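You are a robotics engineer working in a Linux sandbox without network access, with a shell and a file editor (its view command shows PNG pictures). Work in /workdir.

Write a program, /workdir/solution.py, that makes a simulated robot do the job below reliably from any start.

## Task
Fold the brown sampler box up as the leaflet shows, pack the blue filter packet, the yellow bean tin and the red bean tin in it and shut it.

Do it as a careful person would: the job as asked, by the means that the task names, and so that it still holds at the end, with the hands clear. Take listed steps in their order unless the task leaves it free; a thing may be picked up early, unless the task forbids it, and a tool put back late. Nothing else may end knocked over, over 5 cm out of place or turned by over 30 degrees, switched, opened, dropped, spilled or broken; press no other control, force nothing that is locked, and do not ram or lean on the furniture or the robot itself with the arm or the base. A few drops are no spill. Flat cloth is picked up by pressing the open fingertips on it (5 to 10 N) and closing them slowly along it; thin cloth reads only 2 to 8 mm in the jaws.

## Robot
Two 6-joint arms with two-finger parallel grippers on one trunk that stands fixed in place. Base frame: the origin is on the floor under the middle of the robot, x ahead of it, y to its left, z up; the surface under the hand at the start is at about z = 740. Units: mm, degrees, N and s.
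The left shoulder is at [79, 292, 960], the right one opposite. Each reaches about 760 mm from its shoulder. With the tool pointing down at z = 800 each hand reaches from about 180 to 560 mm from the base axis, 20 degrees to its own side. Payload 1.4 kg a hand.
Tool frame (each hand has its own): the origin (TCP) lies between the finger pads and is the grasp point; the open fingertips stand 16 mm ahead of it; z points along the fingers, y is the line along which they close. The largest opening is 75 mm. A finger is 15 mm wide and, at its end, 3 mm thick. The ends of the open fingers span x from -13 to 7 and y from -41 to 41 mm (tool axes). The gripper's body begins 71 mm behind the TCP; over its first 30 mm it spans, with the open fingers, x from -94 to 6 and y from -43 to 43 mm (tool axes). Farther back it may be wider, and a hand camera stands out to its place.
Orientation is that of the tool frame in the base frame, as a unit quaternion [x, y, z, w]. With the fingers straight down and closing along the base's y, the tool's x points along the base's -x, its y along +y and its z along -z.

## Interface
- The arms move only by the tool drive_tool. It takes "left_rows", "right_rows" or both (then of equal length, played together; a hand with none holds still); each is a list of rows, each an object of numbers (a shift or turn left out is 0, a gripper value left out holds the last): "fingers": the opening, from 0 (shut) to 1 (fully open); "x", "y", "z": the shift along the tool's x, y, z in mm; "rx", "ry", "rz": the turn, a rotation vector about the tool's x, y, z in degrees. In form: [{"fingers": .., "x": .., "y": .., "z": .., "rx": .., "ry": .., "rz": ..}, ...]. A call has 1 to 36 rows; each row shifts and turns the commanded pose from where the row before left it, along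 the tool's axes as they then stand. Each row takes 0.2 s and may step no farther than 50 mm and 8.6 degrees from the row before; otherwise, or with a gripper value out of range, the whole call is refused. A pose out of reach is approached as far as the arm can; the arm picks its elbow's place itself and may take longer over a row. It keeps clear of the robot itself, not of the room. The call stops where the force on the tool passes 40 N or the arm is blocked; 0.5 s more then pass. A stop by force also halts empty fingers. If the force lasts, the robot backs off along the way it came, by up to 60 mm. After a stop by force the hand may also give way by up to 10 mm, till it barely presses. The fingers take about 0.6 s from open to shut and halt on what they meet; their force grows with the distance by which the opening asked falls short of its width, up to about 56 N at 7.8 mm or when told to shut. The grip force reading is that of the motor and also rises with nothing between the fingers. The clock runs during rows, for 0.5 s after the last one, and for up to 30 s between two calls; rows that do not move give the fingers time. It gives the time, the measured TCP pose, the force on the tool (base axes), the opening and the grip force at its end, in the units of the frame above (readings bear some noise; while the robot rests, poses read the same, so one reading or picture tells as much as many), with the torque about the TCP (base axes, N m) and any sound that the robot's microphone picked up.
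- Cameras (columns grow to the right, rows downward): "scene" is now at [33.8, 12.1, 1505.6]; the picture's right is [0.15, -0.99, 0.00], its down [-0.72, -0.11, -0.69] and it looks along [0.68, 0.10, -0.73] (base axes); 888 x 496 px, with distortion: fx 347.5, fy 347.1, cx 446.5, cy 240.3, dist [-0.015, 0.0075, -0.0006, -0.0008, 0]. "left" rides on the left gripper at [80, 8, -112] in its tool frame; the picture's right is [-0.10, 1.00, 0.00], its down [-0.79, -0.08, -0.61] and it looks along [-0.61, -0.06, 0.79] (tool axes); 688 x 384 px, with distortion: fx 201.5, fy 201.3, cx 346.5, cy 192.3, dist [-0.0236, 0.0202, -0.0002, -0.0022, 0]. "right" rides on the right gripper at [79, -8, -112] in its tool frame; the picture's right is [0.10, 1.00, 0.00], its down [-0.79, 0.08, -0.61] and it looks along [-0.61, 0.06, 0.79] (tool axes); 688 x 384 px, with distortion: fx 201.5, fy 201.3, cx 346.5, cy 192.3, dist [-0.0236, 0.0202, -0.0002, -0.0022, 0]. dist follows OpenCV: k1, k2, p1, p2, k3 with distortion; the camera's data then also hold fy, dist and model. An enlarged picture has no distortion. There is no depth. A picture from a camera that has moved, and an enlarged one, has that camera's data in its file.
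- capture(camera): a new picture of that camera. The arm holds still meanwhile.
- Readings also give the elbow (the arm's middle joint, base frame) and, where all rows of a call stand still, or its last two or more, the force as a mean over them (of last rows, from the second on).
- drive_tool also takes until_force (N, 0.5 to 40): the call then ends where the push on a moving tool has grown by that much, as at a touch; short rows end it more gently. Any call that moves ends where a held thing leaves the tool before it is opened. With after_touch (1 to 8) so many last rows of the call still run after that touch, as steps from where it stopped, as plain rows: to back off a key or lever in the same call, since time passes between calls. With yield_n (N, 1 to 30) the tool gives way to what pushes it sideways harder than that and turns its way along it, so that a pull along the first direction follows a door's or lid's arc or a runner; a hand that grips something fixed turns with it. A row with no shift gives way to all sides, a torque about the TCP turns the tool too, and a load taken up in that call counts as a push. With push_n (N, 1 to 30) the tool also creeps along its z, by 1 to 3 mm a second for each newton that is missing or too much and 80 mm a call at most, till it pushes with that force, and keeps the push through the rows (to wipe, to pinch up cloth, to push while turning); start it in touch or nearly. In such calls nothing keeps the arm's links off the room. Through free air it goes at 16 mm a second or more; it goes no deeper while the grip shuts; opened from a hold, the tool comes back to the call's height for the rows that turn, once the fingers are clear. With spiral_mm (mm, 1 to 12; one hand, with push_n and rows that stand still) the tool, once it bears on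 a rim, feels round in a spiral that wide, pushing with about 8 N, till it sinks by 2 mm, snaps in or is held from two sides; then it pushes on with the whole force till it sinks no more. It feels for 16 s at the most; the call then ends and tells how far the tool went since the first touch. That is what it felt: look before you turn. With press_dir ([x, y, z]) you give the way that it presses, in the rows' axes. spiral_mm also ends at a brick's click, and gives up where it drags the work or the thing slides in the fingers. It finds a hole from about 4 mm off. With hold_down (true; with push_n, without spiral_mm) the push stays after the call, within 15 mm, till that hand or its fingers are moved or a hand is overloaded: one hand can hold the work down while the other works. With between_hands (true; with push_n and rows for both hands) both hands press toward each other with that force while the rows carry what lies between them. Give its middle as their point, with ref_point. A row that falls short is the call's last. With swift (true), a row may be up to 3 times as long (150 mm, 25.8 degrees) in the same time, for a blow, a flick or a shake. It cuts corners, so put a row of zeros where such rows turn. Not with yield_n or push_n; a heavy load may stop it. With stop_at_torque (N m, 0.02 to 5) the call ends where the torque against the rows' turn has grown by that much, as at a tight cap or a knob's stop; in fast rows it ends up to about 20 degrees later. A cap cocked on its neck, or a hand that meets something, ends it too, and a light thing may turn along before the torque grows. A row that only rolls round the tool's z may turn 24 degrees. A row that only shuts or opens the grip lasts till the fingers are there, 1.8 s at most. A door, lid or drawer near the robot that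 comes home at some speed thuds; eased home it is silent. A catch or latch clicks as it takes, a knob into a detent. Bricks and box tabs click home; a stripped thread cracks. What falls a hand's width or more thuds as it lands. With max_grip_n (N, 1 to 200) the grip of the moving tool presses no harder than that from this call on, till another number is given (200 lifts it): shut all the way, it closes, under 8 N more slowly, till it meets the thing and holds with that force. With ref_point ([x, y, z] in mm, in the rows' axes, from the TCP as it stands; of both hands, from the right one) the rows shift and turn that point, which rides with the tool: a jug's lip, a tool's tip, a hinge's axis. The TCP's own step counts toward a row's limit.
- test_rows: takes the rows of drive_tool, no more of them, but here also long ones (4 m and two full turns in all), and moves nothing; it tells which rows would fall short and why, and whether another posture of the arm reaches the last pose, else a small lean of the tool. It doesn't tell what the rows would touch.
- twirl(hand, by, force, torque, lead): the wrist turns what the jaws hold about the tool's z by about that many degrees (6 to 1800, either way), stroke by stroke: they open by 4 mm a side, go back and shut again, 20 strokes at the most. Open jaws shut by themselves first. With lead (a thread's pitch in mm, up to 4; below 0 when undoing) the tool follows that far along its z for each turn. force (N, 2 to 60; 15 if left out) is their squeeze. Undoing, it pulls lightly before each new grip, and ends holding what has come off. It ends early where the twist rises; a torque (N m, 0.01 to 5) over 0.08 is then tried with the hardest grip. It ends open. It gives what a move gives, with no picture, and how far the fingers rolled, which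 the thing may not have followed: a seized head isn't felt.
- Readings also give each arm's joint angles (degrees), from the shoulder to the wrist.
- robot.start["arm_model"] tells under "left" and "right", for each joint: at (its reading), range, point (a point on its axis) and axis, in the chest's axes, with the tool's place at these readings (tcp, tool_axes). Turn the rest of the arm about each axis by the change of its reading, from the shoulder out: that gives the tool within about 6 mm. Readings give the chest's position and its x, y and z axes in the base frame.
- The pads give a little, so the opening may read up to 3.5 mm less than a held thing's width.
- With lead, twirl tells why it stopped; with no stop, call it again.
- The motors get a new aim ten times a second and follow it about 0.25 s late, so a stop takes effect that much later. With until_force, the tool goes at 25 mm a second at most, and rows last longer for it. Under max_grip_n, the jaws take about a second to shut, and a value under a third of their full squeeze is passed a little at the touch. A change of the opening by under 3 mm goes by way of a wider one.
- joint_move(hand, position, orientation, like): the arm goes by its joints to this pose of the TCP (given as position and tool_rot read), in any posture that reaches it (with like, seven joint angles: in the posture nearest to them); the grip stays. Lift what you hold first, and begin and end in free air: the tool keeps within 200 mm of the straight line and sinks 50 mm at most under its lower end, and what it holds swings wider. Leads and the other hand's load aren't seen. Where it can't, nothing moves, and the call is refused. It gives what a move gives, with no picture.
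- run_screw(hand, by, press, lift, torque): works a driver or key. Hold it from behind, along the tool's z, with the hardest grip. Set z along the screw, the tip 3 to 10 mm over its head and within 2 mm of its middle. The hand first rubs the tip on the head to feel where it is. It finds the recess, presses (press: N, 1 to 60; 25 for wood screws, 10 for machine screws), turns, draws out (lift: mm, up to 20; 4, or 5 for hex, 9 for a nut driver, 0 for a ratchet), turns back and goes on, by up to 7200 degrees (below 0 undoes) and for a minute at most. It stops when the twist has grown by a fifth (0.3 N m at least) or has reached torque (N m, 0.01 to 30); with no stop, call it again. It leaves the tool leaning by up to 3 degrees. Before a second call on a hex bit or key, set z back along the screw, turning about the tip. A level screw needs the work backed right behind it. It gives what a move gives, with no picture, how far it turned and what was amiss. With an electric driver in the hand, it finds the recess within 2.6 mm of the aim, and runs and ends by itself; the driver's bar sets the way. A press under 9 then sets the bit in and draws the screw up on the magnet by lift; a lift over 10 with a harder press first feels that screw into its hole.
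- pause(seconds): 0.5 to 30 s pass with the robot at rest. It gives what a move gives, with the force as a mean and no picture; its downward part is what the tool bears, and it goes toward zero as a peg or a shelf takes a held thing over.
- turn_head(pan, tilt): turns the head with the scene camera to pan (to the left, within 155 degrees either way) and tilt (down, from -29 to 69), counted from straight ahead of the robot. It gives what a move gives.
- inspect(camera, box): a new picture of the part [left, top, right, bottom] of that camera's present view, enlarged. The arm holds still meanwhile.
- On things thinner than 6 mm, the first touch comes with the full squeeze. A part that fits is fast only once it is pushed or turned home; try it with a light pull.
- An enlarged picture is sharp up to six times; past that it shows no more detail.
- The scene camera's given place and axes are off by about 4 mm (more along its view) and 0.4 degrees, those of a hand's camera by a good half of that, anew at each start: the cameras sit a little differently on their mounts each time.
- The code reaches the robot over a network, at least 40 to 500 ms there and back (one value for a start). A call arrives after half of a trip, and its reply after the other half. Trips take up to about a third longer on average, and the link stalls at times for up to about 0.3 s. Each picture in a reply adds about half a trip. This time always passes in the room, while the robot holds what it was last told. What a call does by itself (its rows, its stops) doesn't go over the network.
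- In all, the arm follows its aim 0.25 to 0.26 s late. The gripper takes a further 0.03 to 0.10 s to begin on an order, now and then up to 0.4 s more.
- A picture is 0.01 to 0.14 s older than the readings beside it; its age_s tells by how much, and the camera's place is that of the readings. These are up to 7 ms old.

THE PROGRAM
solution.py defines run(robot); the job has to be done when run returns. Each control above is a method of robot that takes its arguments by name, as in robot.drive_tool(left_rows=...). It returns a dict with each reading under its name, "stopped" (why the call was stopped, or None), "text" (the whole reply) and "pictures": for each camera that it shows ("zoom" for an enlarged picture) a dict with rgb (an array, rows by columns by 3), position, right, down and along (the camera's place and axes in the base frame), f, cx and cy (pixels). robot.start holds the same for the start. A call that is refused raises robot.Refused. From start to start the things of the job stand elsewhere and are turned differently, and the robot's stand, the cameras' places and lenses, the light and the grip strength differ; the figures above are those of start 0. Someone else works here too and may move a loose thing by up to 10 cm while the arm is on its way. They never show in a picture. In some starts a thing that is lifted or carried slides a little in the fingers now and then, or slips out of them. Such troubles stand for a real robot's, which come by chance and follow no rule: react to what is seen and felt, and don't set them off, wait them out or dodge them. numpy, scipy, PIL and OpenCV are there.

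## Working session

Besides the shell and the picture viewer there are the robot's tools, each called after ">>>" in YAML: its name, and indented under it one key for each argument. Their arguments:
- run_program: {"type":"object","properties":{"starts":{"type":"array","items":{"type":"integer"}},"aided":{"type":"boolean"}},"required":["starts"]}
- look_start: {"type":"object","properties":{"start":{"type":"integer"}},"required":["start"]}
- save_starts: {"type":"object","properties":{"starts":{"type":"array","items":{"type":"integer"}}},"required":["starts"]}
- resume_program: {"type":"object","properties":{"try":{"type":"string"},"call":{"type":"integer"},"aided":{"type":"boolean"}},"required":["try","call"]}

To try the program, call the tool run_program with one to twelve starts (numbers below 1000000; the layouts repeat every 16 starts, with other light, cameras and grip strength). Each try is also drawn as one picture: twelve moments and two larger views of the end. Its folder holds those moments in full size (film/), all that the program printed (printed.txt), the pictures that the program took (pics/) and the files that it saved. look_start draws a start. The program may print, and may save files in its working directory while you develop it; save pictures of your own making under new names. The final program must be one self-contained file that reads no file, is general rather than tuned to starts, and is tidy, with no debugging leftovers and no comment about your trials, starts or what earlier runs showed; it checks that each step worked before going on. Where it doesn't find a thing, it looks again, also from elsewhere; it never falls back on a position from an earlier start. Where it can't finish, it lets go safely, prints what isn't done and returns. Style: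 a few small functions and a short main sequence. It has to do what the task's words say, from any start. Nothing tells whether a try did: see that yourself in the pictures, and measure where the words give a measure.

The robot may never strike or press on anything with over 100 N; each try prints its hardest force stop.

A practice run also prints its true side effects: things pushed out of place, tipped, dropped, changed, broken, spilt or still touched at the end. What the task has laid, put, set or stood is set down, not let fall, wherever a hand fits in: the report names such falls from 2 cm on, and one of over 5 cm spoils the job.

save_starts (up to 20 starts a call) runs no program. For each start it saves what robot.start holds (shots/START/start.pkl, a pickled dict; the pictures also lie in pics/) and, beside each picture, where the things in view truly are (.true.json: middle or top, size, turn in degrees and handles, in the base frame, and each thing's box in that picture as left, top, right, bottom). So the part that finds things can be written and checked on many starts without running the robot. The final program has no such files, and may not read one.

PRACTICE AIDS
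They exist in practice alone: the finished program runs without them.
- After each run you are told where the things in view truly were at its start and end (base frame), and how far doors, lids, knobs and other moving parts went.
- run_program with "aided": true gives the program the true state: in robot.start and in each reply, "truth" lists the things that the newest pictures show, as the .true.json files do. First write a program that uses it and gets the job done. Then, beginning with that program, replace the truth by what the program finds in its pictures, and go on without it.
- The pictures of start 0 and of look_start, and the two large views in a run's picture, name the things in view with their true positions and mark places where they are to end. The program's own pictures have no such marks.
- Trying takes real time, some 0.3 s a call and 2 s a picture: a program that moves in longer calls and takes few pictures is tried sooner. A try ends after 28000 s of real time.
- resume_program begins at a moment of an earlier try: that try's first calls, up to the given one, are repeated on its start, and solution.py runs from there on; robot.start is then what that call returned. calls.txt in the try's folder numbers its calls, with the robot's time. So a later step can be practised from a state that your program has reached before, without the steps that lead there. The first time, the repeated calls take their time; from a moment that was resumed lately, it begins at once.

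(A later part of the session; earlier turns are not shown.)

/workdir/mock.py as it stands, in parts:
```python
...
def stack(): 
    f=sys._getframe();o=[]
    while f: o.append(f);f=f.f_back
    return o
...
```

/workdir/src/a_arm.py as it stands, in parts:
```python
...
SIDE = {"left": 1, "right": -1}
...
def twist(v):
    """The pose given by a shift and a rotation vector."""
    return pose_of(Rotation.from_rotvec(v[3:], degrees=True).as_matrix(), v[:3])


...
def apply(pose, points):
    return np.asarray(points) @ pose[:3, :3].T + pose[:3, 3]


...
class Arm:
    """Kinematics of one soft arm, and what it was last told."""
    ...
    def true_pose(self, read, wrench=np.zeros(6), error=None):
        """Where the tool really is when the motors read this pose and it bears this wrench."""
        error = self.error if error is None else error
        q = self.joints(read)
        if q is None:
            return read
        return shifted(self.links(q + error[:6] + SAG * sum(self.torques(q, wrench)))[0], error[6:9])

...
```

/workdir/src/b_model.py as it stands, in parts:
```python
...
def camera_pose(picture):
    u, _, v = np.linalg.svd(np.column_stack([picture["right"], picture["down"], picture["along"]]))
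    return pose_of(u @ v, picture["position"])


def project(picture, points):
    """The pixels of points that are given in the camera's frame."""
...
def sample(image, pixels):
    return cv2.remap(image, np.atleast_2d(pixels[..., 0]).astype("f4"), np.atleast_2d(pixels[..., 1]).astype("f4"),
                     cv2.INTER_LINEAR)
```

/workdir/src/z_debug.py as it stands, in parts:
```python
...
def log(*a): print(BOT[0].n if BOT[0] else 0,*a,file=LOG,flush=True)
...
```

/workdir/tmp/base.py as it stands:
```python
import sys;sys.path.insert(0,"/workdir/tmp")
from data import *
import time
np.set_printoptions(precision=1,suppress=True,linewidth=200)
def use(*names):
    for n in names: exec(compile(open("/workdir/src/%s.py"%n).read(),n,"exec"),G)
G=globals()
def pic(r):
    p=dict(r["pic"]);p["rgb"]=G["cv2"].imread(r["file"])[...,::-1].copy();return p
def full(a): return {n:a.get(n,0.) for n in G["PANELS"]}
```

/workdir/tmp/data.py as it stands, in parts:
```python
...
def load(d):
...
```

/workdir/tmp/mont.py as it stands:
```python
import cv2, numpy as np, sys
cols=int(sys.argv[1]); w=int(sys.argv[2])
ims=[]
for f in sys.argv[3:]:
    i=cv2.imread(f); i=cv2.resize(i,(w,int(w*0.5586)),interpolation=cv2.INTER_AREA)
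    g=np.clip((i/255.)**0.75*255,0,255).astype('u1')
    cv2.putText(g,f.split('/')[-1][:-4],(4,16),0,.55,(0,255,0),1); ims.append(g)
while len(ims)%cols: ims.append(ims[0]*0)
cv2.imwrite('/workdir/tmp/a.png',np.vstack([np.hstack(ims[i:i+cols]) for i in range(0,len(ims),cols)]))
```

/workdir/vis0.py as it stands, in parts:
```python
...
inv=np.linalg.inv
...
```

```bash
cd /workdir; diff tmp/c_steps_052.py src/c_steps.py; cat tmp/top2.py tmp/col.py; ls shots; ls runs | tail -30; cat mock.py
```

```text
30c30
<     """Go to above a pose, and look at the box from there unless that was just done."""
---
>     """Go to above a pose, and make sure that the box has not been moved meanwhile."""
33,35c33,34
<     far, angle = apart(bot.goal(hand), bot.arms[hand].looked_from)
<     if far > 70 or angle > 25:
<         scene.look(hand)
---
>     if not scene.unmoved():
>         raise Trouble("the box has moved")
38,43c37,38
< def hold(bot, scene, hand, spot, tilt, press=22):
<     """Keep the box still by pressing the shut fingertips on a spot of it, leaning away from the other hand."""
<     arm, corner = bot.arms[hand], (7, 0, 16)
<     if arm.holding == spot:
<         return
<     pose = scene.box @ tool(spot, [0, -arm.side * sin(tilt), -cos(tilt)], [0, arm.side, 0], at=corner)
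---
> def press_on(bot, scene, hand, pose, press, corner=TIP):
>     """Keep the box still by pressing the shut fingertips on it."""
46c41
<     bot.travel(hand, shifted(behind, [-20, 50 * arm.side, 0]), spot[2] + 90)
---
>     bot.travel(hand, shifted(behind, [-20, 50 * SIDE[hand], 0]), pose[2, 3] - TABLE + 80)
49c44,53
<     arm.holding = spot
---
>     bot.arms[hand].holding = "press"
> 
> 
> def hold(bot, scene, hand, spot, tilt):
>     """Press on a spot of the flat card, leaning away from the other hand."""
>     side, corner = SIDE[hand], (7, 0, 16)
>     if bot.arms[hand].holding != spot:
>         press_on(bot, scene, hand, scene.box @ tool(spot, [0, -side * sin(tilt), -cos(tilt)], [0, side, 0], at=corner),
>                  20, corner)
>         bot.arms[hand].holding = spot
63c67
<     bot.go(left=aim(pose(), (0, 0, -12)))
---
>     bot.go(left=aim(pose(), (0, 0, -19)))
76c80
<     return far < 22 and angle < 6
---
>     return far < 28 and angle < 6
88c92
<     hand, press = "right", (0, 0, -22)
---
>     hand, press = "left" if name == "inner wall" else "right", (0, 0, -20)
94c98
<     bot.park("left")
---
>     bot.park(OTHER[hand])
99,101c103,105
<     bot.go(right=[aim(raised(pose, edge[1] + 25), width=75), raised(pose, 7)], grip=FULL_GRIP)
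<     bot.go(right=aim(raised(pose, bot.land(hand, pose)), press))
<     bot.go(right=flap.length - 8, grip=12)
---
>     bot.go(**{hand: [aim(raised(pose, edge[1] + 25), width=75), raised(pose, 7)]}, grip=FULL_GRIP)
>     bot.go(**{hand: aim(raised(pose, bot.land(hand, pose)), press)})
>     bot.go(**{hand: flap.length - 8}, grip=12)
111,116c115,120
<     bot.go(right=way, grip=12, turn=8.4)
<     bot.go(right=[aim(astride(frame, facing, pivot, most, -gap / 2), (0, 0, -8), finger, 75),
<                   astride(frame, facing, pivot + [-4, 8], most, -39),
<                   astride(frame, facing, pivot + [-4, 14], 15, -39),
<                   astride(frame, facing, pivot + [0, 70], 0, -25)], grip=FULL_GRIP)
<     scene.look(hand, name)
---
>     bot.go(**{hand: way}, grip=12, turn=8.4)
>     away = [aim(astride(frame, facing, pivot, most, -gap / 2), (0, 0, -8), finger, 75),
>             astride(frame, facing, pivot + [-4, 8], most, -39), astride(frame, facing, pivot + [-4, 14], 15, -39),
>             astride(frame, facing, pivot + [0, 70], 0, -25)]
>     bot.go(**{hand: away}, grip=FULL_GRIP)
>     scene.look(name)
120c124
<     repeat(bot, scene, f"lifting the {name}", lambda: scene.bend(name) > angle, lambda: pinch(bot, scene, name, flap), 8)
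---
>     repeat(bot, scene, f"lifting the {name}", lambda: scene.bend(name) > angle, lambda: pinch(bot, scene, name, flap), 10)
162c166
<     scene.look("right", name)
---
>     scene.look(name)
177c181
<     scene.look("right", name)
---
>     scene.glance(name)
181,182c185
<     last = [push(most, 5.5, 6), push(most, 5, press)] if most <= 150 else [push(150, 3, 4), push(most, 1, press)]
<     bot.go(right=[push(110, 5, 1), push(130, 4.5, 3)] + last, step=8)
---
>     bot.go(right=[push(110, 5, 1), push(130, 4.5, 3), push(148, 4, 5), push(most, press / 3.5, press)], step=8)
187c190,191
<     scene.look("right", name)
---
>     bot.let_go("left")
>     scene.look(name)
198c202
<     """Swing an ear far inward between the open fingers, then draw it down, which rights its side wall."""
---
>     """Swing an ear far inward between the open fingers. Drawing a front ear down rights its side wall."""
212c216
<     start = max(-8, scene.bend(name))
---
>     start = scene.bend(name)
222,223c226,228
<     bot.go(**{hand: 0}, grip=8)
<     bot.go(**{hand: at(93, None, 18, 0, 45)}, step=6)
---
>     if "front" in name:
>         bot.go(**{hand: 0}, grip=8)
>         bot.go(**{hand: at(93, None, 18, 0, 45)}, step=6)
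225c230
<     scene.look(hand, name, "far wall" if sx > 0 else "near wall")
---
>     scene.look(name, "far wall" if sx > 0 else "near wall")
237,239c242,253
< def on_inner_wall(frame, top, inner, distance, tilt, force, gap=0):
<     """The inner fingertip pushing on the inner wall, with the outer one just off the upright front wall."""
<     def way(angle):
---
> def over_front(scene, offset, tilt):
>     """The front wall's crease, corrected by the height that was felt with a steeply tilted hand."""
>     return raised(crease(scene.box, FRONT), offset * min(1, 0.35 + tilt / 50))
> 
> 
> def on_inner_wall(scene, offset, *stations):
>     """A way for the inner fingertip on the inner wall, while the outer one backs the upright front wall.
> 
>     Each station gives the bends of wall top and inner wall, the fingertip's distance from the crease between
>     them, the hand's tilt, and the force outward and upward.
>     """
>     def toward(angle):
242,245c256,262
<     point = [gap, 54.4] + 7 * way(top) + distance * way(top + inner) + CARD / 2 * way(top + inner - 90)
<     push = force * way(top + inner + 90)
<     return jaws(frame, point, tilt, max(20 * (tilt > 0), (gap + CARD / 2 - point[0]) / cos(tilt)), -1,
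<                 (min(push[0], 0), push[1]))
---
>     way = []
>     for top, inner, distance, tilt, gap, *force in np.vstack([np.linspace(a, b, 4)[1:]
>                                                          for a, b in zip(stations, stations[1:])]):
>         point = [gap, 54.4] + 7 * toward(top) + distance * toward(top + inner) + CARD / 2 * toward(top + inner - 90)
>         width = max(19 * (tilt > 20), (gap + CARD / 2 - point[0]) / cos(tilt))
>         way.append(jaws(over_front(scene, offset, tilt), point, tilt, 3.3 * round(width / 3.3 + 0.2), -1, force))
>     return way
248c265
< def raise_front(bot, scene, frame):
---
> def raise_front(bot, scene, offset):
251c268,269
<         return aim(astride(frame, 1, along(radius, angle), -50, -width / 2 - 3, lean=-15), width=width)
---
>         return aim(astride(over_front(scene, offset, 50), 1, along(radius, angle), -50, -width / 2 - 3, lean=-15),
>                    width=width)
254,256c272,274
<     radius = 55.5 + 53.4 * cos(angle) - (53.4 * sin(angle) - 8) / 1.5
<     bot.go(left=[under(120, 3.3, 0), under(radius, 4, 0), under(radius - 1, 12, 0), under(radius - 2, 22, 0),
<                  under(radius - 2, 34, 0)], step=8)
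---
>     radius = 53.5 + 53.4 * cos(angle) - (53.4 * sin(angle) - 8) / 1.5
>     bot.go(left=[under(120, 3.3, 0), under(radius + 2, 4, 0), under(radius + 1, 12, 0), under(radius, 22, 0),
>                  under(radius, 34, 0)], step=8)
259,262c277,284
<     bot.go(left=[under(radius - 2, 48, 0)] + [under(radius - 2, a, 20) for a in (62, 76, 88)]
<            + [under(radius - 3, 72, 20), under(radius - 6, 58, 20)] + [under(69, a, 20) for a in (52, 66, 80, 94)], step=12)
<     bot.go(left=[on_inner_wall(frame, 12, 28, 11, 50, 5), on_inner_wall(frame, 35, 28, 10, 48, 7)], step=4)
<     bot.go(left=[on_inner_wall(frame, 55, 32, 9, 42, 11, 1), on_inner_wall(frame, 45, 25, 9, 40, 4, 5)], step=4)
---
>     bot.go(left=[under(radius, 48, 0)] + [under(radius, a, 20) for a in (62, 76, 88)], step=12)
>     if scene.variant == "A":
>         bot.go(left=[under(radius - 1, 72, 20), under(radius - 4, 58, 20)] + [under(69, a, 20) for a in (52, 66, 80, 94)], step=12)
>         bot.go(left=on_inner_wall(scene, offset, (5, 15, 11, 50, 0, -2, -2), (12, 28, 11, 50, 0, -3.8, -3.2), (35, 28, 10, 48, 0, -3.2, -6.2)), step=4)
>         bot.go(left=on_inner_wall(scene, offset, (35, 28, 10, 48, 0, -3.2, -6.2), (55, 32, 9, 42, 1, -0.6, -11), (45, 25, 9, 40, 4, -1.4, -3.8), (62, 32, 9, 38, 2, 0, -12)), step=4)
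>     else:
>         bot.go(left=on_inner_wall(scene, offset, (0, 3, 36, 50, 0, 0, 0), (10, 18, 36, 50, 0, -2.5, -1), (28, 34, 32, 46, 1, -1.5, -4), (42, 44, 25, 42, 2, 1, -6)), step=6)
>         bot.go(left=on_inner_wall(scene, offset, (42, 44, 25, 42, 2, 1, -6), (52, 42, 16, 39, 2, 3, -9), (62, 36, 10, 38, 2, 3, -12)), step=4)
265c287
< def raise_front_again(bot, scene, frame):
---
> def raise_front_again(bot, scene, offset):
267,268c289,290
<     start = scene.angles["front wall"] - 14
<     way = [jaws(frame, along(50, angle), 40, 24, 1, (-2 * (angle > start), 0)) for angle in np.linspace(start, 86, 5)]
---
>     frame, start = over_front(scene, offset, 40), scene.angles["front wall"] - 14
>     way = [jaws(frame, along(50, angle), 40, 26, 1, (-2 * (angle > start), 0)) for angle in np.linspace(start, 86, 5)]
270c292
<     bot.go(left=jaws(frame, (3, 55), 40, 22, 1, (-2, 0)), step=4)
---
>     bot.go(left=jaws(frame, (3, 53), 40, 26, 1, (-2, 0)), step=4)
277a300,302
>     def squeeze(height, push, width=None):
>         return jaws(over_front(scene, offset, 0), (1.4, height), 0, 9.8, 1, (0, -push))._replace(width=width)
> 
281,294c306,328
<     offset = bot.land("left", beyond())
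<     steep, slanted, upright = (raised(crease(scene.box, FRONT), share * offset) for share in (1, 0.7, 0.35))
<     (raise_front if scene.angles["front wall"] < 20 else raise_front_again)(bot, scene, steep)
<     bot.go(left=on_inner_wall(steep, 60, 30, 8, 38, 12, 3), step=4)
<     bot.go(left=on_inner_wall(steep, 85, 35, 9, 36, 15, 2), step=4)
<     bot.go(left=[on_inner_wall(steep, 92, 35, 18, 26, 7, 2), on_inner_wall(slanted, 92, 40, 30, 12, 4, 2),
<                  on_inner_wall(upright, 92, 46, 43, 0, 2, 2)], step=5)
<     bot.go(left=[jaws(upright, (2.5, z), 0, width, 1) for z, width in ((19, 35), (17, 31), (15, 27), (15, 23))])
<     bot.go(left=[jaws(upright, (2, z), 0, width, 1) for z, width in ((16, 19), (17, 15), (17, 11))])
<     bot.go(left=[jaws(upright, (1.4, 17), 0, 9.8, 1)._replace(width=0), 0, 0])
<     bot.go(left=jaws(upright, (1.4, 14), 0, 9.8, 1, (0, -6))._replace(width=None), grip=6)
<     bot.go(left=[jaws(upright, (1.4, 20), 0, 9.8, 1)._replace(width=28), 28, 28], grip=FULL_GRIP)
<     bot.go(left=[45, jaws(upright, (22, 95), 0, 45, 1)], step=15)
<     scene.look("left", "front wall", "wall top", "inner wall")
---
>     offset, bot.clicks = bot.land("left", beyond()), 0
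>     (raise_front if scene.angles["front wall"] < 20 else raise_front_again)(bot, scene, offset)
>     bot.go(left=on_inner_wall(scene, offset, (55, 34, 10, 38, 2, 0, -10), (85, 38, 11, 36, 2, 0, -14)), step=4)
>     bot.go(left=on_inner_wall(scene, offset, (85, 38, 11, 36, 2, 0, -14), (92, 46, 16, 24, 2, 0, -13),
>                               (92, 58, 22, 12, 2, 0, -11)), step=5)
>     bot.go(left=on_inner_wall(scene, offset, (92, 58, 22, 12, 2, 0, -11), (92, 68, 28, 0, 2, 0, -9),
>                               (92, 78, 32, 0, 2, 0, -8), (90, 86, 35, 0, 2, 0, -7)), step=5)
>     if bot.miss("left") > 14:
>         raise Trouble("the inner wall does not go down")
>     bot.go(left=[squeeze(20, 7, 0), 0, 0])
>     for height, push, grip in ((15, 6, 6), (11, 16, 12), (7, 24, 18)):
>         if bot.clicks < 2:
>             bot.go(left=squeeze(height, push), grip=grip)
>     bot.go(left=[28, 28, squeeze(22, 0), 45, jaws(crease(scene.box, FRONT), (22, 95), 0, 45, 1)], step=15, grip=FULL_GRIP)
>     scene.look("front wall", "wall top", "inner wall")
> 
> 
> def press_front(bot, scene):
>     """Press on the top of a front wall that stands but has not clicked."""
>     pose = astride(crease(scene.box, FRONT), 1, (-6, 56), lean=-15)
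>     press_on(bot, scene, "left", pose, 24)
>     bot.let_go("left")
>     scene.look("front wall", "wall top", "inner wall")
297c331,338
< def front_locked(scene):
---
> def lock_front(bot, scene):
>     if not front_stands(scene):
>         roll_front(bot, scene)
>     if front_stands(scene) and bot.clicks < 2:
>         press_front(bot, scene)
> 
> 
> def front_stands(scene):
309c350
<     scene.look("left")
---
>     scene.look()
313a355,357
> SLANT = (0, -sin(50), -cos(50))  # the way of the left fingers at the lid's flap
> 
> 
335c379
<     scene.look("right", "back wall", "lid")
---
>     scene.look("back wall", "lid")
365d408
<     scene.look("left", "back wall", "lid")
369c412
<     scene.look("right", "back wall", "lid")
---
>     scene.look("back wall", "lid")
372a416
>     """The shut fingers of the left hand on the outer face of the lid's flap."""
374,375c418
<     return aim(scene.box @ tool(apply(frame, [0, -28, -4.4]), [0, -sin(30), -cos(30)], [-1, 0, 0]),
<                scene.box[:3, :3] @ frame[:3, 2] * force, width=0)
---
>     return aim(scene.box @ tool(apply(frame, [0, -25, 0]), SLANT, [-1, 0, 0]), scene.box[:3, :3] @ frame[:3, 2] * force)
378,386c421,422
< def shut_lid(bot, scene):
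<     """Bend the lid over so that its wings and flap go inside the walls, and press it home."""
<     bot.park("right")
<     hold(bot, scene, "left", (0, 89, 56), 40, 10)
<     push_lid(bot, scene, 30)
<     scene.look("left", "back wall", "lid")
<     bot.go(right=[behind_lid(scene, 90, lid, 0, 1.5) for lid in range(35, 61, 5)], step=12)
<     scene.look("left", "back wall", "lid")
<     bot.let_go("left")
---
> def tuck_lid(bot, scene):
>     """Bend the lid over with one hand while the other leads its flap inside the front wall."""
388,406c424,459
<     if flap < 97:
<         bot.travel("left", shifted(on_flap(scene, 70, flap).pose, [0, 30, 0]), 110)
<         bot.go(right=[behind_lid(scene, 90, lid, 0, 1.5) for lid in (65, 70)], step=12)
<         bot.go(left=[shifted(on_flap(scene, 70, flap).pose, [0, 25, 0]), on_flap(scene, 70, flap), on_flap(scene, 70, 98, 1.5)], step=10)
<         scene.look("left", "back wall", "lid")
<         bot.go(right=[behind_lid(scene, 90, lid, 0, 3) for lid in (72, 74, 76, 78, 79)],
<                left=[on_flap(scene, lid, f, 2.5) for lid, f in ((71, 100), (72, 102), (73, 104), (74, 106), (75, 108))])
<         scene.look("left", "back wall", "lid")
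<         bot.go(left=[shifted(bot.goal("left"), [0, 35, 5]), shifted(bot.goal("left"), [0, 70, 50])])
<     else:
<         bot.go(right=[behind_lid(scene, 90, lid, 0, 1.5) for lid in (65, 70, 75, 80)], step=8)
<     scene.look("left", "back wall", "lid")
<     bot.go(right=[behind_lid(scene, 90, 85, 0, 4), behind_lid(scene, 90, 90, 0, 8)], step=6)
<     scene.look("left", "back wall", "lid")
<     bot.call("pause", seconds=25)
<     bot.go(right=[behind_lid(scene, 90, 90, gap) for gap in (0, 15, 40, 70)], step=8)
<     scene.look("right", "back wall", "lid")
<     bot.call("pause", seconds=10)
<     scene.look("left", "back wall", "lid")
---
>     bot.park("right")
>     press_on(bot, scene, "left", scene.box @ tool([0, 82, 56], SLANT, [-1, 0, 0]), 8)
>     push_lid(bot, scene, 60)
>     bot.arms["left"].holding = None
>     bot.go(left=[bot.goal("left"), shifted(bot.goal("left"), [0, 30, 20]), shifted(on_flap(scene, 62, flap).pose, [0, 25, 0])])
>     scene.glance("back wall", "lid")
>     lag = np.clip(150 - lid_bend(scene), -4, 4)
>     for stations in (((62, flap), (64, flap + 8), (66, 98), (68, 106), (70, 113)), [(lid, 115) for lid in range(72, 81, 2)]):
>         bot.go(right=[behind_lid(scene, 90, lid + lag, 0, 2) for lid, _ in stations],
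>                left=[on_flap(scene, lid, bend, 2) for lid, bend in stations])
>     bot.go(left=shifted(bot.goal("left"), -90 * bot.goal("left")[:3, 2]), step=15)
>     bot.go(right=behind_lid(scene, 90, 84 + lag, 0, 3), step=6)
>     if bot.miss("right") > 13:
>         raise Trouble("the lid does not go in")
>     press_lid(bot, scene, 5, lag)
> 
> 
> def press_lid(bot, scene, press, lag=0):
>     """Press the tucked lid level with the walls, and give its creases time to set."""
>     bot.go(right=behind_lid(scene, 90, 90 + lag, 0, press), step=6)
>     bot.call("pause", seconds=15)
>     bot.go(right=[behind_lid(scene, 90, 90, gap) for gap in (0, 15, 40, 80)], step=8)
>     bot.call("pause", seconds=3)
>     scene.look("back wall", "lid")
> 
> 
> def shut_lid(bot, scene):
>     if lid_bend(scene) < 168:
>         return tuck_lid(bot, scene)
>     hover(bot, scene, "right", behind_lid(scene, 90, 80, 25).pose, 130)
>     bot.go(right=behind_lid(scene, 90, 80, 25)._replace(width=0), grip=FULL_GRIP)
>     press_lid(bot, scene, 10, 1)
> 
> 
> def lid_bend(scene):
>     return scene.angles["back wall"] + scene.angles["lid"]
410c463
<     return scene.angles["back wall"] > 82 and scene.angles["back wall"] + scene.angles["lid"] > 174
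---
>     return scene.angles["back wall"] > 82 and lid_bend(scene) > 177
472c525
<     """Lift a good with the left hand; gives the grip that it took."""
---
>     """Lift a good with the left hand, watching it on the way down; gives the grip that it took."""
474c527
<     for _ in range(3):
---
>     for _ in range(4):
479,490c532,546
<         bot.go(left=75, grip=FULL_GRIP)
<         scene.look_at_good(name)
<         x, y, yaw = scene.goods[name]
<         if norm(place[:2, 3] - [x, y]) < 15:
<             break
<     turn = 0 if "tin" in name else (yaw - yaw_of(place) + 90) % 180 - 90
<     pose = raised(on_table(x, y, yaw_of(place) + turn) @ grip, scene.floor_under(name))
<     bot.go(left=[raised(pose, 30), pose], step=15)
<     bot.go(left=0, grip=20)
<     bot.go(left=raised(pose, 30), step=15)
<     check_held(bot, name)
<     return grip
---
>         for height in (70, 30):
>             bot.go(left=aim(raised(place @ grip, height), width=75), step=15, grip=FULL_GRIP)
>             scene.look_at_good(name)
>             x, y, yaw = scene.goods[name]
>             if norm(place[:2, 3] - [x, y]) > 15:
>                 break
>             place = on_table(x, y, yaw_of(place) + ("tin" not in name) * ((yaw - yaw_of(place) + 90) % 180 - 90))
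>         else:
>             pose = raised(place @ grip, scene.floor_under(name))
>             bot.go(left=[raised(pose, 25), pose], step=7)
>             bot.go(left=0, grip=20)
>             bot.go(left=raised(pose, 30), step=15)
>             check_held(bot, name)
>             return grip
>     raise Trouble(f"the {name} does not stay put")
503c559
<     bot.go(left=[raised(pose, 10), raised(pose, -2)], step=10)
---
>     bot.go(left=[raised(pose, 12), raised(pose, 1)], step=10)
563c619,620
<         step(f"folding the {name}", lambda: scene.bend(name) > least, action, name, *arguments)
---
>         aims = iter(least - 1.5 * np.arange(5))
>         step(f"folding the {name}", lambda: scene.bend(name) > next(aims), action, name, *arguments)
568,569c625,626
<     bend("near wall", 80, fold, 1, (45, 55, 3), 150, 13, 15)
<     bend("far wall", 80, fold, 1, (-40, 55, 3), 150, 13, 15)
---
>     bend("near wall", 88, fold, 1, (45, 55, 3), 157, 17, 18)
>     bend("far wall", 88, fold, 1, (-40, 55, 3), 154, 16, 15)
571,575c628,632
<     bend("far front ear", 70, turn_ear)
<     bend("near front ear", 70, turn_ear)
<     step("locking the front wall", lambda: front_locked(scene), roll_front)
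<     bend("near back ear", 75, turn_ear)
<     bend("far back ear", 75, turn_ear)
---
>     bend("far front ear", 81, turn_ear)
>     bend("near front ear", 81, turn_ear)
>     step("locking the front wall", lambda: front_stands(scene), lock_front)
>     bend("near back ear", 85, turn_ear)
>     bend("far back ear", 85, turn_ear)
577,579c634,636
<     bend("near wing", scene.wings[0], fold, 1, (45, -162, 3), *scene.wings[1:])
<     bend("far wing", scene.wings[0], fold, -1, (-50, -162, 3), *scene.wings[1:])
<     bend("lid flap", scene.variant[0], fold, -1, (0, -165, 3), *scene.variant[1:])
---
>     bend("near wing", 88, fold, 1, (45, -162, 3), 172, 6, 1.5)
>     bend("far wing", 88, fold, -1, (-50, -162, 3), 172, 6, 1.5)
>     bend("lid flap", 73, fold, -1, (0, -165, 3), 161, 5, 0)
584c641
<     step("shutting the lid", lambda: lid_shut(scene), shut_lid, tries=1)
---
>     step("shutting the lid", lambda: lid_shut(scene), shut_lid)
import sys;sys.path.insert(0,"tmp")
from data import *
import cv2
def first(d):
    f=sorted(glob.glob(d+"/pics/*_scene.png"))[1];j=json.load(open(f[:-4]+".json"));return f,j
ds=sorted(glob.glob("runs/053_start*"))+["runs/052_start3","runs/052_start11","runs/052_start12"]
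ims=[]
for d in ds:
    f,j=first(d);im=cv2.imread(f)
    X,Y=np.meshgrid(np.arange(860,120,-3.),np.arange(640,-760,-3.),indexing="ij")
    P=np.stack([X,Y,X*0+740],-1)-j["position"]
    u,v,w=P@j["right"],P@j["down"],P@j["along"]
    o=cv2.remap(im,(u/w*j["f"]+j["cx"]).astype("f4"),(v/w*j["f"]+j["cy"]).astype("f4"),1)
    o=((o/255.)**.75*255).astype("u1");cv2.putText(o,str(int(d.split("start")[1])%16),(4,16),0,.6,(0,255,0),2);ims.append(o)
ims.append(ims[0]*0)
cv2.imwrite("tmp/a.png",np.vstack([np.hstack(ims[i:i+4]) for i in range(0,16,4)]))
print(j)
exec(open("tmp/base.py").read());use("a_arm","b_model")
for d in sorted(glob.glob("runs/05[23]_start*")):
    rec=load(d);r=[r for r in rec if r["zoom"] and r["cam"]=="scene" and "file" in r and r["true"]["near wall"]>60]
    if not r: continue
    r=r[0];p=pic(r);poses=panel_poses(inv(camera_pose(p))@r["box"],full(r["true"]))
    m=np.zeros(p["rgb"].shape[:2],"u1")
    for c in project(p,panel_corners(poses)): cv2.fillConvexPoly(m,c.round().astype("i4"),1)
    L=np.log(cv2.GaussianBlur(p["rgb"].astype("f4"),(0,0),.8)+8);t=L[...,0]-L[...,2];g=L[...,0]-L[...,1]
    i=cv2.erode(m,np.ones((15,15)))>0;o=(cv2.dilate(m,np.ones((70,70)))>0)&~(cv2.dilate(m,np.ones((20,20)))>0)
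    rob=i&(t<.25);i&=t>.25;o&=t>.25
    f=lambda a:" ".join("%.2f"%v for v in np.percentile(a,(2,50,98))) if len(a)>50 else "-"
    print(d[5:8],d[14:],"card t",f(t[i]),"g",f(g[i]),"| wood t",f(t[o]),"g",f(g[o]),"| rob",f(t[rob]),"L %.0f"%np.median(p["rgb"][i][:,1]))
0
1
10
11
12
13
14
15
2
3
4
5
6
8
9
051_start2
051_start3
051_start4
051_start6
051_start8
051_start9
052_start0
052_start1
052_start10
052_start11
052_start12
052_start14
052_start2
052_start3
052_start4
052_start6
052_start8
052_start9
053_start16
053_start17
053_start18
053_start20
053_start21
053_start22
053_start24
053_start25
053_start26
053_start29
053_start30
053_start31
import sys,pickle,os,json,glob,numpy as np
os.makedirs("tmp/mock",exist_ok=True);src=open("solution.py").read();os.chdir("tmp/mock")
S=type(sys)("s");exec(compile(src,"solution.py","exec"),S.__dict__);S.MOCK=True
globals().update({k:v for k,v in S.__dict__.items() if not k.startswith("__")})
def stack(): 
    f=sys._getframe();o=[]
    while f: o.append(f);f=f.f_back
    return o
class Robot:
    class Refused(Exception): pass
    def __init__(s,n):
        s.start=pickle.load(open(f"../../shots/{n}/start.pkl","rb"));s.T={h:read_pose(s.start,h) for h in SIDE};s.t=0;s.w={h:75 for h in SIDE};s.worst={}
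        s.start["truth"]=[t for f in glob.glob(f"../../shots/{n}/pics/*.true.json") for t in (lambda d:d if isinstance(d,list) else d["things"])(json.load(open(f)))]
    def reply(s,dt):
        s.t+=dt;r=dict(t=s.t,stopped=None,text="",truth=[],pictures={k:s.start["pictures"].get(k,s.start["pictures"]["scene"]) for k in("left","right","scene","zoom")})
        names=[f.f_code.co_name for f in stack()]
        for h,T in s.T.items():
            w=s.w[h]
            if w<3: w=53 if "pick" in names or "put" in names else 8.5 if "hold_front" in names else 2.5
            r.update({h+"_position":T[:3,3],h+"_tool_rot":Rotation.from_matrix(T[:3,:3]).as_quat(),h+"_ft_force":np.array([0,0,5.1*("land" in names)]),h+"_torque":np.zeros(3),h+"_grip_width":w,h+"_grip_force":0})
        return r
    def note(s,hands):
        fr=[f for f in stack() if f.f_code.co_name=="bend" or f.f_code.co_name=="step"]
        who=next(f.f_code.co_name for f in stack()[3:] if f.f_code.co_name not in("call","go","land","lift","travel","hover"))
        key=((fr[0].f_locals.get("what") if fr else ""),who);b=S.BOT[0]
        d=norm(apply(s.T["left"],WRIST)-apply(s.T["right"],WRIST));o=s.worst.setdefault(key,[999,99,0,0,999])
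        o[0]=min(o[0],d)
        for h in hands:
            q=b.arms[h].joints(s.T[h]);m=np.minimum(q-LOW,HIGH-q)
            if m.min()<o[1]: o[1]=m.min();o[2]=m.argmin()+1
            o[4]=min(o[4],apply(s.T[h],WRIST)[0]-30,apply(s.T[h],CAMERA)[0]-13 if apply(s.T[h],CAMERA)[2]<930 else 999)
        o[3]=max(o[3],TIPPED[0]);TIPPED[0]=0
    def drive_tool(s,max_grip_n=None,**kw):
        for i in range(len(list(kw.values())[0])):
            for k,rows in kw.items():
                r=rows[i];h=k[:-5];v=np.array([r[c] for c in("x","y","z","rx","ry","rz")]);assert norm(v[:3])<=50 and norm(v[3:])<=8.6 and len(rows)<=36
                s.T[h]=s.T[h]@twist(v);s.w[h]=r.get("fingers",s.w[h]/75)*75
            s.note([k[:-5] for k in kw])
        return s.reply(.2*len(rows)+.8)
    def joint_move(s,hand,position,orientation,like): s.T[hand]=pose_of(Rotation.from_quat(orientation).as_matrix(),position);s.note([hand]);return s.reply(2)
    def pause(s,seconds): return s.reply(seconds)
    def capture(s,**k): return s.reply(.3)
    inspect=turn_head=capture
TIPPED=[0];wr=S.Arm.within_reach
def within(s,p): o=wr(s,p);TIPPED[0]=max(TIPPED[0],apart(o,p)[1]*(apply(p,TIP)[2]<800 or "lid" in str([f.f_code.co_name for f in stack()[:8]]))*(sys._getframe(1).f_code.co_name=="command"));return o
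S.Arm.within_reach=within
def look(s,*names,who=1):
    f=sys._getframe(who).f_code.co_name;a=s.angles
    if f=="pinch": a[names[0]]+=13
    if f=="bring_home": a[names[0]]=44
    if f=="fold": a[names[0]]=80 if "flap" in names[0] else 89
    if f=="turn_ear": a[names[0]]=88
    if f=="roll_front": a.update({"front wall":90,"wall top":81,"inner wall":98} if a["front wall"]>20 else {"front wall":51,"wall top":36,"inner wall":65})
    if f=="lift_lid": a["back wall"]=24
    if f=="raise_back": a["back wall"]=50;a["lid flap"]=85
    if f=="tuck_lid": a["back wall"]=90;a["lid"]=58
    if f=="press_lid": a["back wall"]=a["lid"]=90
def find_goods(s):
    s.pic=s.bot.robot.start["pictures"]["scene"];f=sys._getframe(1)
    if f.f_code.co_name=="draw_nearer":
        L=f.f_locals;g=s.goods[L["name"]];print("  drew",L["name"],g,[round(np.degrees(np.arccos(-w[2,2]))) for w in L["way"]],[round(L["arm"].room(w)) for w in L["way"]]);g[:2]-=20*np.array([cos(L["yaw"]),sin(L["yaw"])]);g[2]=L["yaw"]+35*np.sign(L["end"])
pk=S.put
def put(bot,scene,name,place,grip,height):
    if height<50: print("  put",name[:3],"from",scene.goods[name],"grip z",grip[:3,2].round(2),apply(grip,TIP).round(),"yaw %.0f"%yaw_of(bot.goal("left")@inv(grip)),"to",place[:2,3],"%.0f"%yaw_of(place),"room %.0f"%bot.arms["left"].room(place@grip))
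    pk(bot,scene,name,place,grip,height)
S.put=put
S.Scene.glance=look;S.Scene.find_goods=find_goods;S.Scene.look_at_good=lambda s,n:None;S.Scene.shoot=lambda *a,**k:[]
for n in sys.argv[1:]:
    r=Robot(n);print("START",n);S.run(r);print("  t %.0f calls %d"%(r.t,S.BOT[0].n))
    for k,o in r.worst.items():
        if o[0]<150 or o[1]<3 or o[3]>4 or o[4]<165: print("  ",k,"wrists %.0f joint %.0f (J%d) tipped %.0f minx %.0f"%tuple(o))
```

```bash
cd /workdir; python3 tmp/top2.py; grep -n "def fit_outline" -A32 vis0.py | head -60
```

```text
{'position': [18.9, 0.1, 1486.2], 'right': [0.0013, -1.0, 0.0], 'down': [-0.883, -0.0011, -0.4693], 'along': [0.4693, 0.0006, -0.883], 'f': 356.2, 'cx': 446.5, 'cy': 240.3, 'fy': 355.9, 'dist': [-0.015, 0.0075, -0.0006, -0.0008, 0], 'model': 'radial', 'age_s': 0.054}
37:def fit_outline(pic,C,draw=None):
38-    """C: box->camera"""
39-    rgb=pic["rgb"].astype(float);H,W=rgb.shape[:2]
40-    P,N=outline_samples()
41-    lg=np.log(gaussian_filter(rgb,(.6,.6,0))+8)
42-    def samp(uv,im=lg): return np.stack([map_coordinates(im[...,c],[uv[...,1],uv[...,0]],order=1,mode='nearest') for c in range(3)],-1)
43-    for reach in (22,14,8,4,3):
44-        Pc=ap(C,P);uv=project(pic,Pc);n=project(pic,ap(C,P+N))-uv;tt=project(pic,ap(C,P+N[:,[1,0,2]]*[1,-1,0]))-uv
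45-        nn=tt[:,::-1]*[1,-1];nn/=np.linalg.norm(nn,axis=1)[:,None];nn*=np.sign((nn*n).sum(1))[:,None]
46-        ok=(Pc[:,2]>30)&(uv>5).all(1)&(uv[:,0]<W-5)&(uv[:,1]<H-5)&(np.abs(Pc[:,0])<2*Pc[:,2])
47-        s=np.arange(-reach-3,reach+3.1,.5)
48-        v=samp(uv[:,None]+s[None,:,None]*nn[:,None],gaussian_filter(rgb,(.5,.5,0)))
49-        l=np.log(v+8);red=l[...,0]-l[...,2];gr=l[...,0]-l[...,1]
50-        g=v[...,1]+v[...,2]
51-        k=3
52-        step=(g[:,:-2*k]-g[:,2*k:])/(g[:,:-2*k]+g[:,2*k:]+10)
53-        i=np.arange(len(s))[k:-k];inn=np.clip(i-5,0,len(s)-1);out=np.clip(i+5,0,len(s)-1)
54-        good=(red[:,inn]>0.25)&(gr[:,out]>gr[:,inn]+0.04)
55-        sc=np.where(good,step,0)
56-        j=sc.argmax(1);best=sc.max(1);ok&=(best>0.08)
57-        # half-level crossing
58-        d=np.zeros(len(P))
59-        for m in np.where(ok)[0]:
60-            a=j[m]+k;lo=max(a-4,0);hi=min(a+4,len(s)-1);w=np.maximum(g[m,lo:hi]-g[m,lo+1:hi+1],0)**2
61-            d[m]=(w*(s[lo:hi]+.25)).sum()/max(w.sum(),1e-9)
62-        tgt=uv+d[:,None]*nn
63-        def res(x): return ((project(pic,ap(C@twist(x),P[ok]))-tgt[ok])*nn[ok]).sum(1)
64-        r=least_squares(res,np.zeros(6),loss='cauchy',f_scale=max(.5,reach/8));C=C@twist(r.x)
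65-    e=np.abs(res(np.zeros(6)));
66-    if draw:
67-        im=cv2.resize(pic["rgb"][...,::-1],None,fx=2,fy=2)
68-        for p,o in zip(project(pic,ap(C,P)),ok):
69-            if np.isfinite(p).all() and np.abs(p).max()<5000: cv2.circle(im,tuple(((p+.25)*2).round().astype(int)),1,(0,255,0) if o else (0,0,255),-1)
```

View /workdir/tmp/a.png

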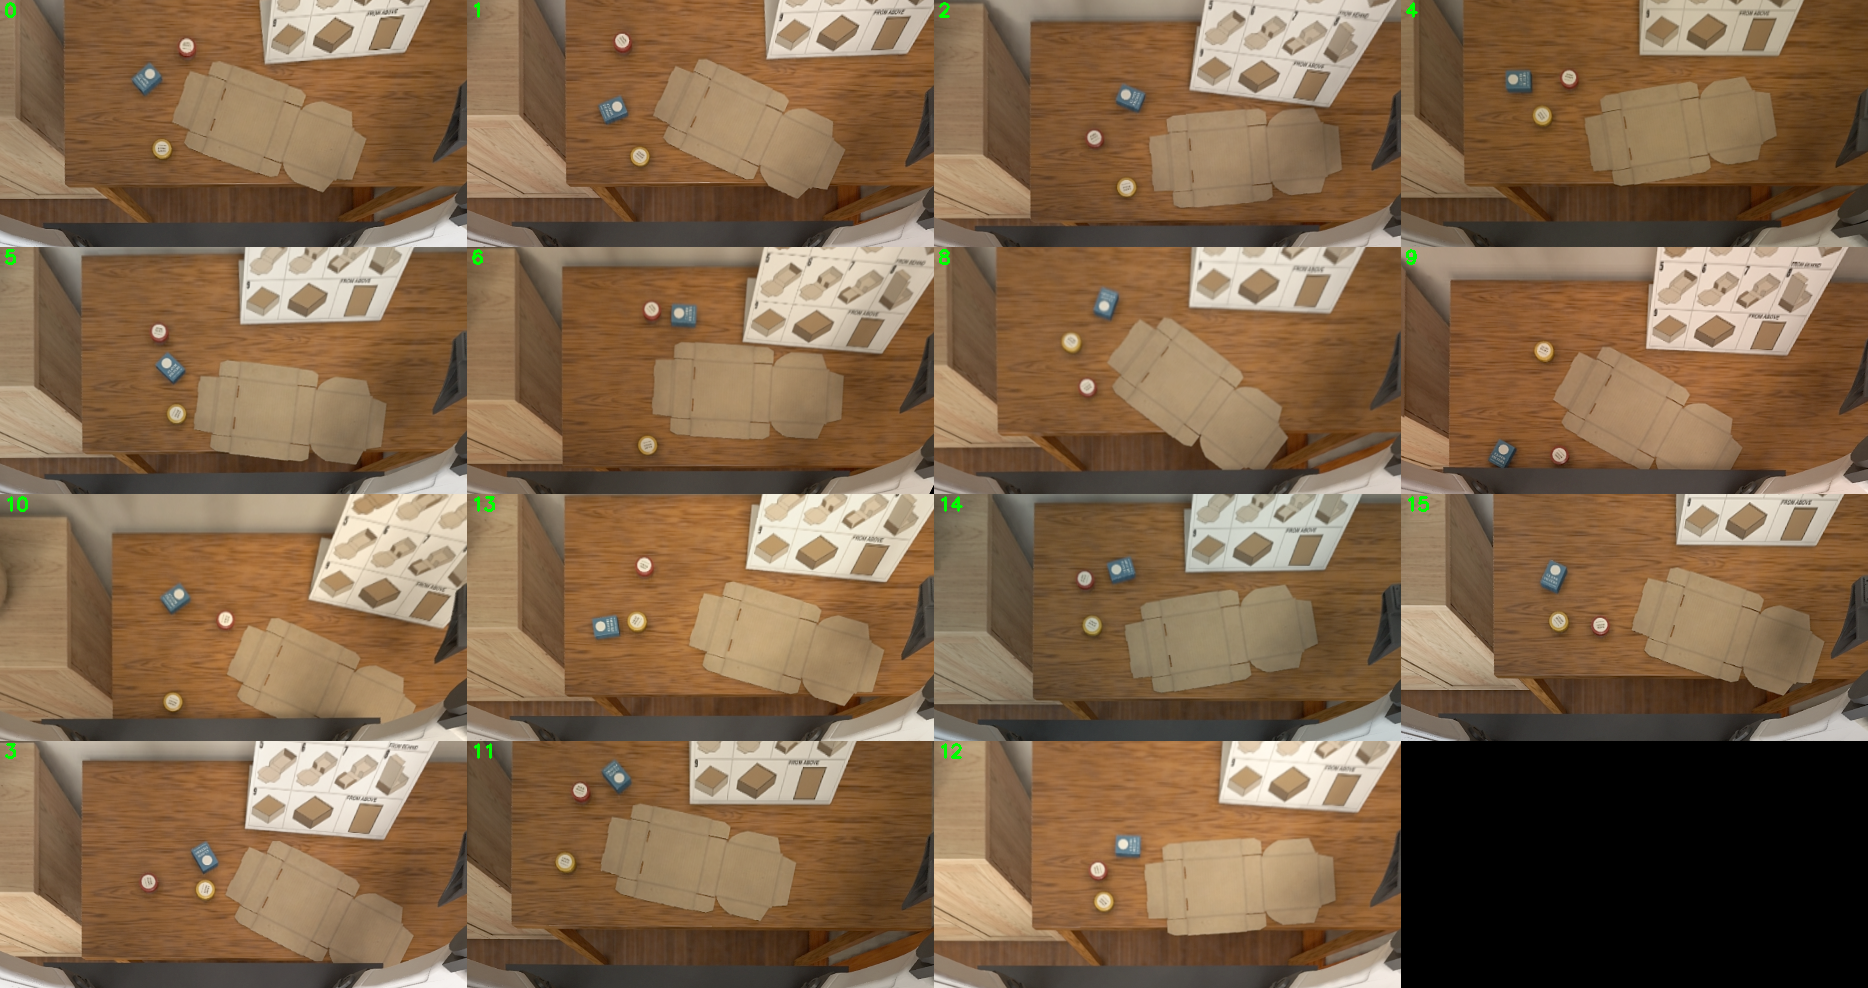

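```bash
cd /workdir; cat > tmp/g0.py <<'E'
exec(open("tmp/base.py").read());use("a_arm","b_model")
fs=[]
for d in ["runs/053_start16","runs/053_start30","runs/053_start25","runs/053_start18"]:
    rec=load(d);R=[r for r in rec if r["cam"]=="left" and r["what"]!="cal" and "file" in r]
    print(d,len(R),[r["what"][:3] for r in R])
    fs+=[r["file"] for r in (R[:3]+R[-6:] if d.endswith("16") else R[-9:][1::2][:2] if not d.endswith("30") else R[1:3]+R[4:5])]
os.system("python3 tmp/mont.py 4 480 "+" ".join(fs[:16]))
E
python3 tmp/g0.py
```

```text
runs/053_start16 9 ['yel', 'yel', 'yel', 'blu', 'blu', 'blu', 'red', 'red', 'red']
runs/053_start30 9 ['yel', 'yel', 'yel', 'red', 'red', 'red', 'blu', 'blu', 'blu']
runs/053_start25 18 ['blu', 'blu', 'blu', 'red', 'red', 'red', 'yel', 'yel', 'yel', 'blu', 'blu', 'blu', 'yel', 'yel', 'yel', 'red', 'red', 'red']
runs/053_start18 9 ['yel', 'yel', 'yel', 'red', 'red', 'red', 'blu', 'blu', 'blu']
```

View /workdir/tmp/a.png

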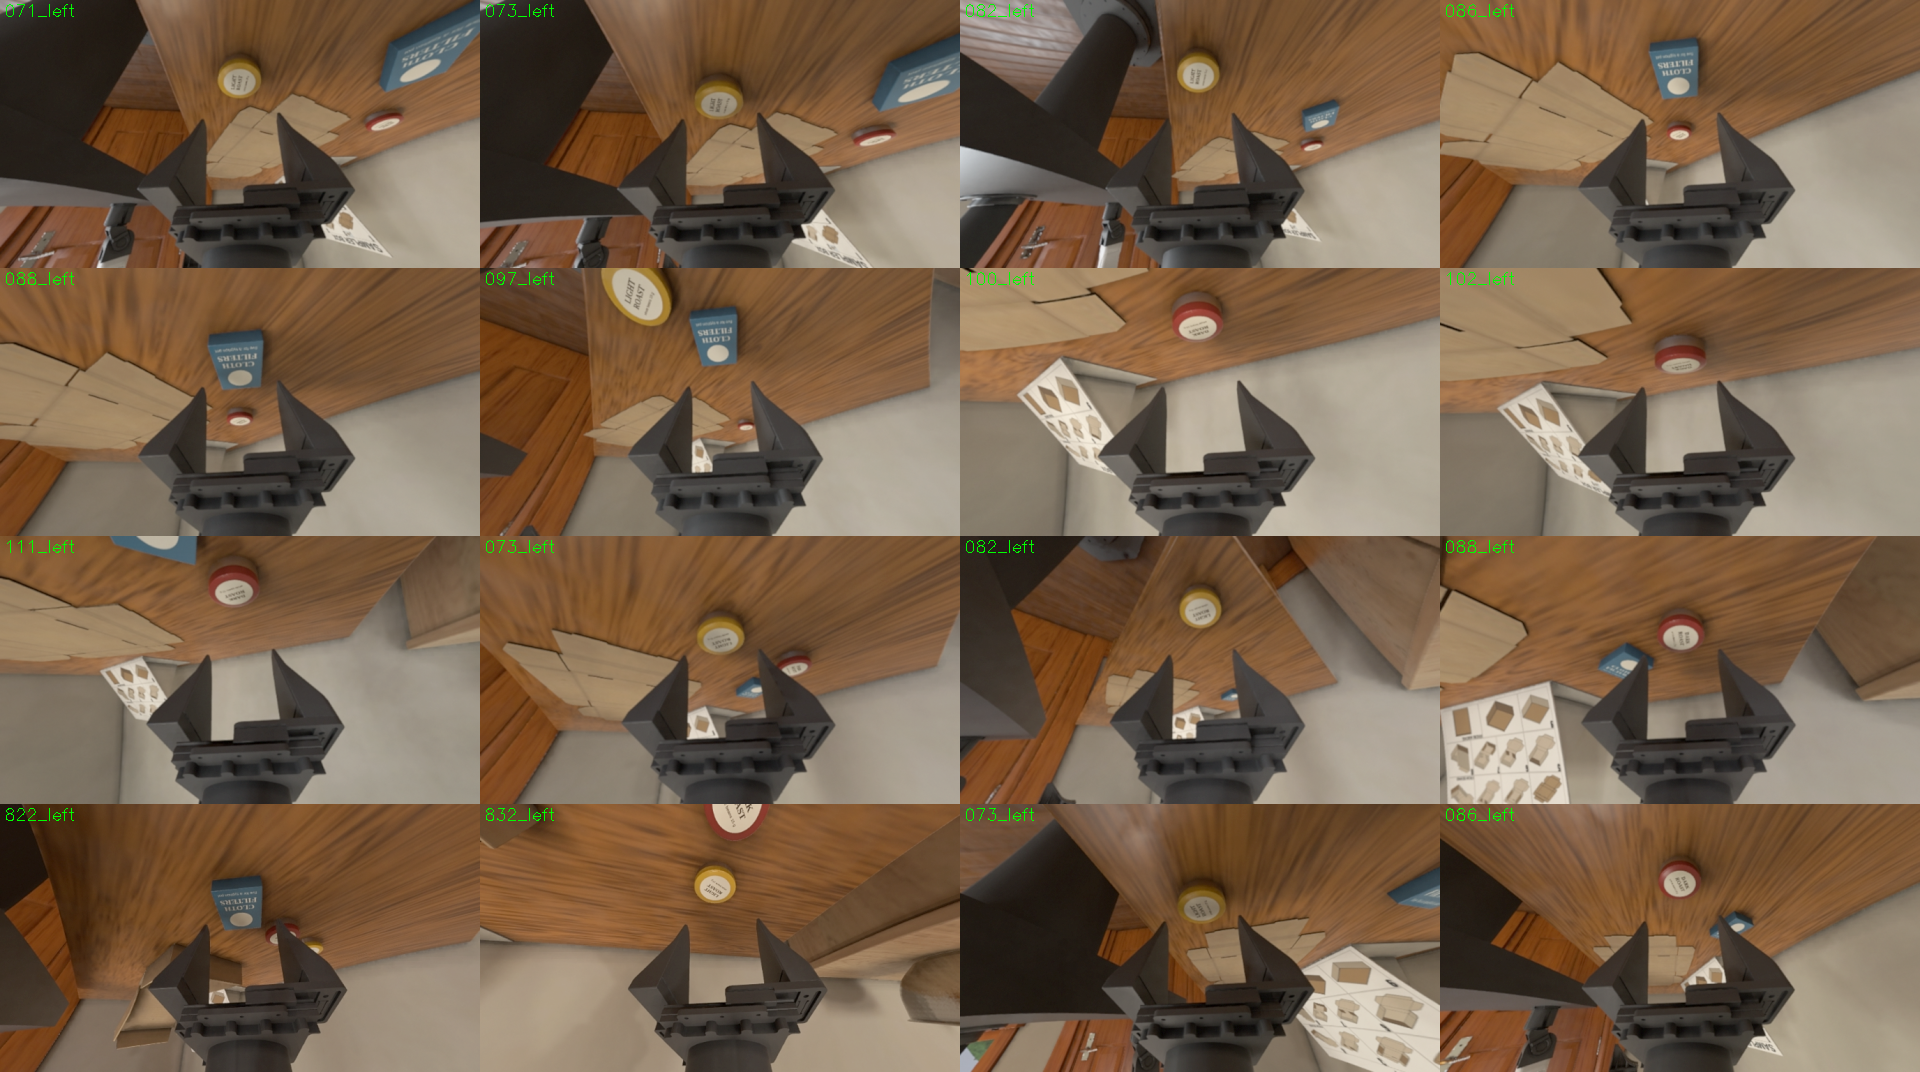

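```bash
cd /workdir; cat > tmp/gd.py <<'E'
exec(open("tmp/base.py").read());use("a_arm","b_model","b_sight")
GN=["blue filter packet","yellow bean tin","red bean tin"]
def goods(r): return {t["name"]:np.r_[t["centre"],t["yaw"]] for t in r["truth"] if t["name"] in GN and "centre" in t}
def handcam(r):
    h=r["cam"];a=Arm.__new__(Arm);a.side=SIDE[h];a.base=np.array([60,300.0*a.side,960]);a.error=r["arms"][h]["error"];m=r["arms"][h]["mount"]
    return a.true_pose(camera_pose(r["pic"])@inv(m))@twist(a.error[9:])@m
def rect(im,p,cam,c,z,half=45,k=1):
    s=np.arange(-half,half+.1,k);g=np.stack(np.meshgrid(c[0]+s,c[1]+s,[z],indexing="ij"),-1)[:,:,0]
    return sample(im,project(p,apply(inv(cam),g)))
E
cat > tmp/g1.py <<'E'
exec(open("tmp/gd.py").read())
rows=[]
for d in sorted(glob.glob("runs/053_start*"))[::2]:
    rec=load(d);row=[]
    for kind in("wide","left"):
      for n in GN:
        r=rec[0] if kind=="wide" else [r for r in rec if r["what"]==n and n in goods(r)][:1]
        if not r: row.append(np.zeros((91,91,3),"u1"));continue
        r=r if kind=="wide" else r[0];p=pic(r);g=goods(r)[n];cam=camera_pose(p) if kind=="wide" else handcam(r)
        row.append(rect(p["rgb"],p,cam,g,760))
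    rows.append(np.hstack(row))
im=np.vstack(rows);L=np.log(im.astype("f4")+8);t=L[...,0]-L[...,2];g=L[...,0]-L[...,1]
v=lambda a,lo,hi:np.dstack([np.clip((a-lo)/(hi-lo)*255,0,255).astype("u1")]*3)
cv2.imwrite("tmp/a.png",np.hstack([im[...,::-1],v(t,-.8,1.6),v(g-.45*t,-.5,.6)]))
for i in range(len(rows)):
    o=[]
    for j in range(6):
        T,Gg=t[i*91:i*91+91,j*91:j*91+91],g[i*91:i*91+91,j*91:j*91+91];U=Gg-.45*T;w=(np.median(T[:,:6]),np.median(U[:,:6]))
        m=(T<np.percentile(T,20)) if j%3==0 else U<np.percentile(U,5) if j%3==1 else U>np.percentile(U,95)
        o.append("%s %.2f,%.2f"%("BYR"[j%3],np.median(T[m])-w[0],np.median(U[m])-w[1])+(" (w %.2f,%.2f lab %.2f,%.2f)"%(*w,np.median(T[38:53,38:53])-w[0],np.median(U[38:53,38:53])-w[1]) if j%3==2 else ""))
    print(" ".join(o))
E
python3 tmp/g1.py
```

```text
B -1.41,-0.10 Y 0.38,-0.24 R 0.11,0.37 (w 1.07,-0.02 lab -0.82,-0.01) B -1.49,-0.11 Y 0.27,-0.28 R 0.25,0.44 (w 0.98,-0.00 lab -0.70,-0.03)
B -1.47,-0.08 Y 0.35,-0.22 R 0.06,0.32 (w 1.07,-0.02 lab -0.80,-0.00) B -1.46,-0.09 Y 0.31,-0.28 R 0.11,0.41 (w 1.06,-0.01 lab -0.79,-0.02)
B -1.44,-0.10 Y 0.18,-0.20 R 0.06,0.35 (w 1.02,-0.02 lab -0.80,-0.01) B -1.51,-0.11 Y 0.91,-0.29 R 0.09,0.45 (w 1.06,-0.04 lab -0.84,-0.00)
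B -1.50,-0.07 Y 0.28,-0.23 R 0.01,0.29 (w 1.06,-0.02 lab -0.81,-0.00) B -1.44,-0.10 Y 0.42,-0.34 R -0.04,0.43 (w 1.20,-0.05 lab -0.88,0.02)
B -1.53,-0.07 Y 0.32,-0.19 R -0.02,0.32 (w 1.20,-0.04 lab -0.89,0.01) B -1.50,-0.10 Y 0.24,-0.27 R 0.09,0.44 (w 1.11,-0.04 lab -0.85,0.00)
B -1.37,-0.11 Y 0.27,-0.23 R 0.06,0.37 (w 0.96,-0.05 lab -0.83,-0.01) B -1.39,-0.10 Y 0.32,-0.30 R -0.01,0.45 (w 1.14,-0.03 lab -0.90,0.01)
```

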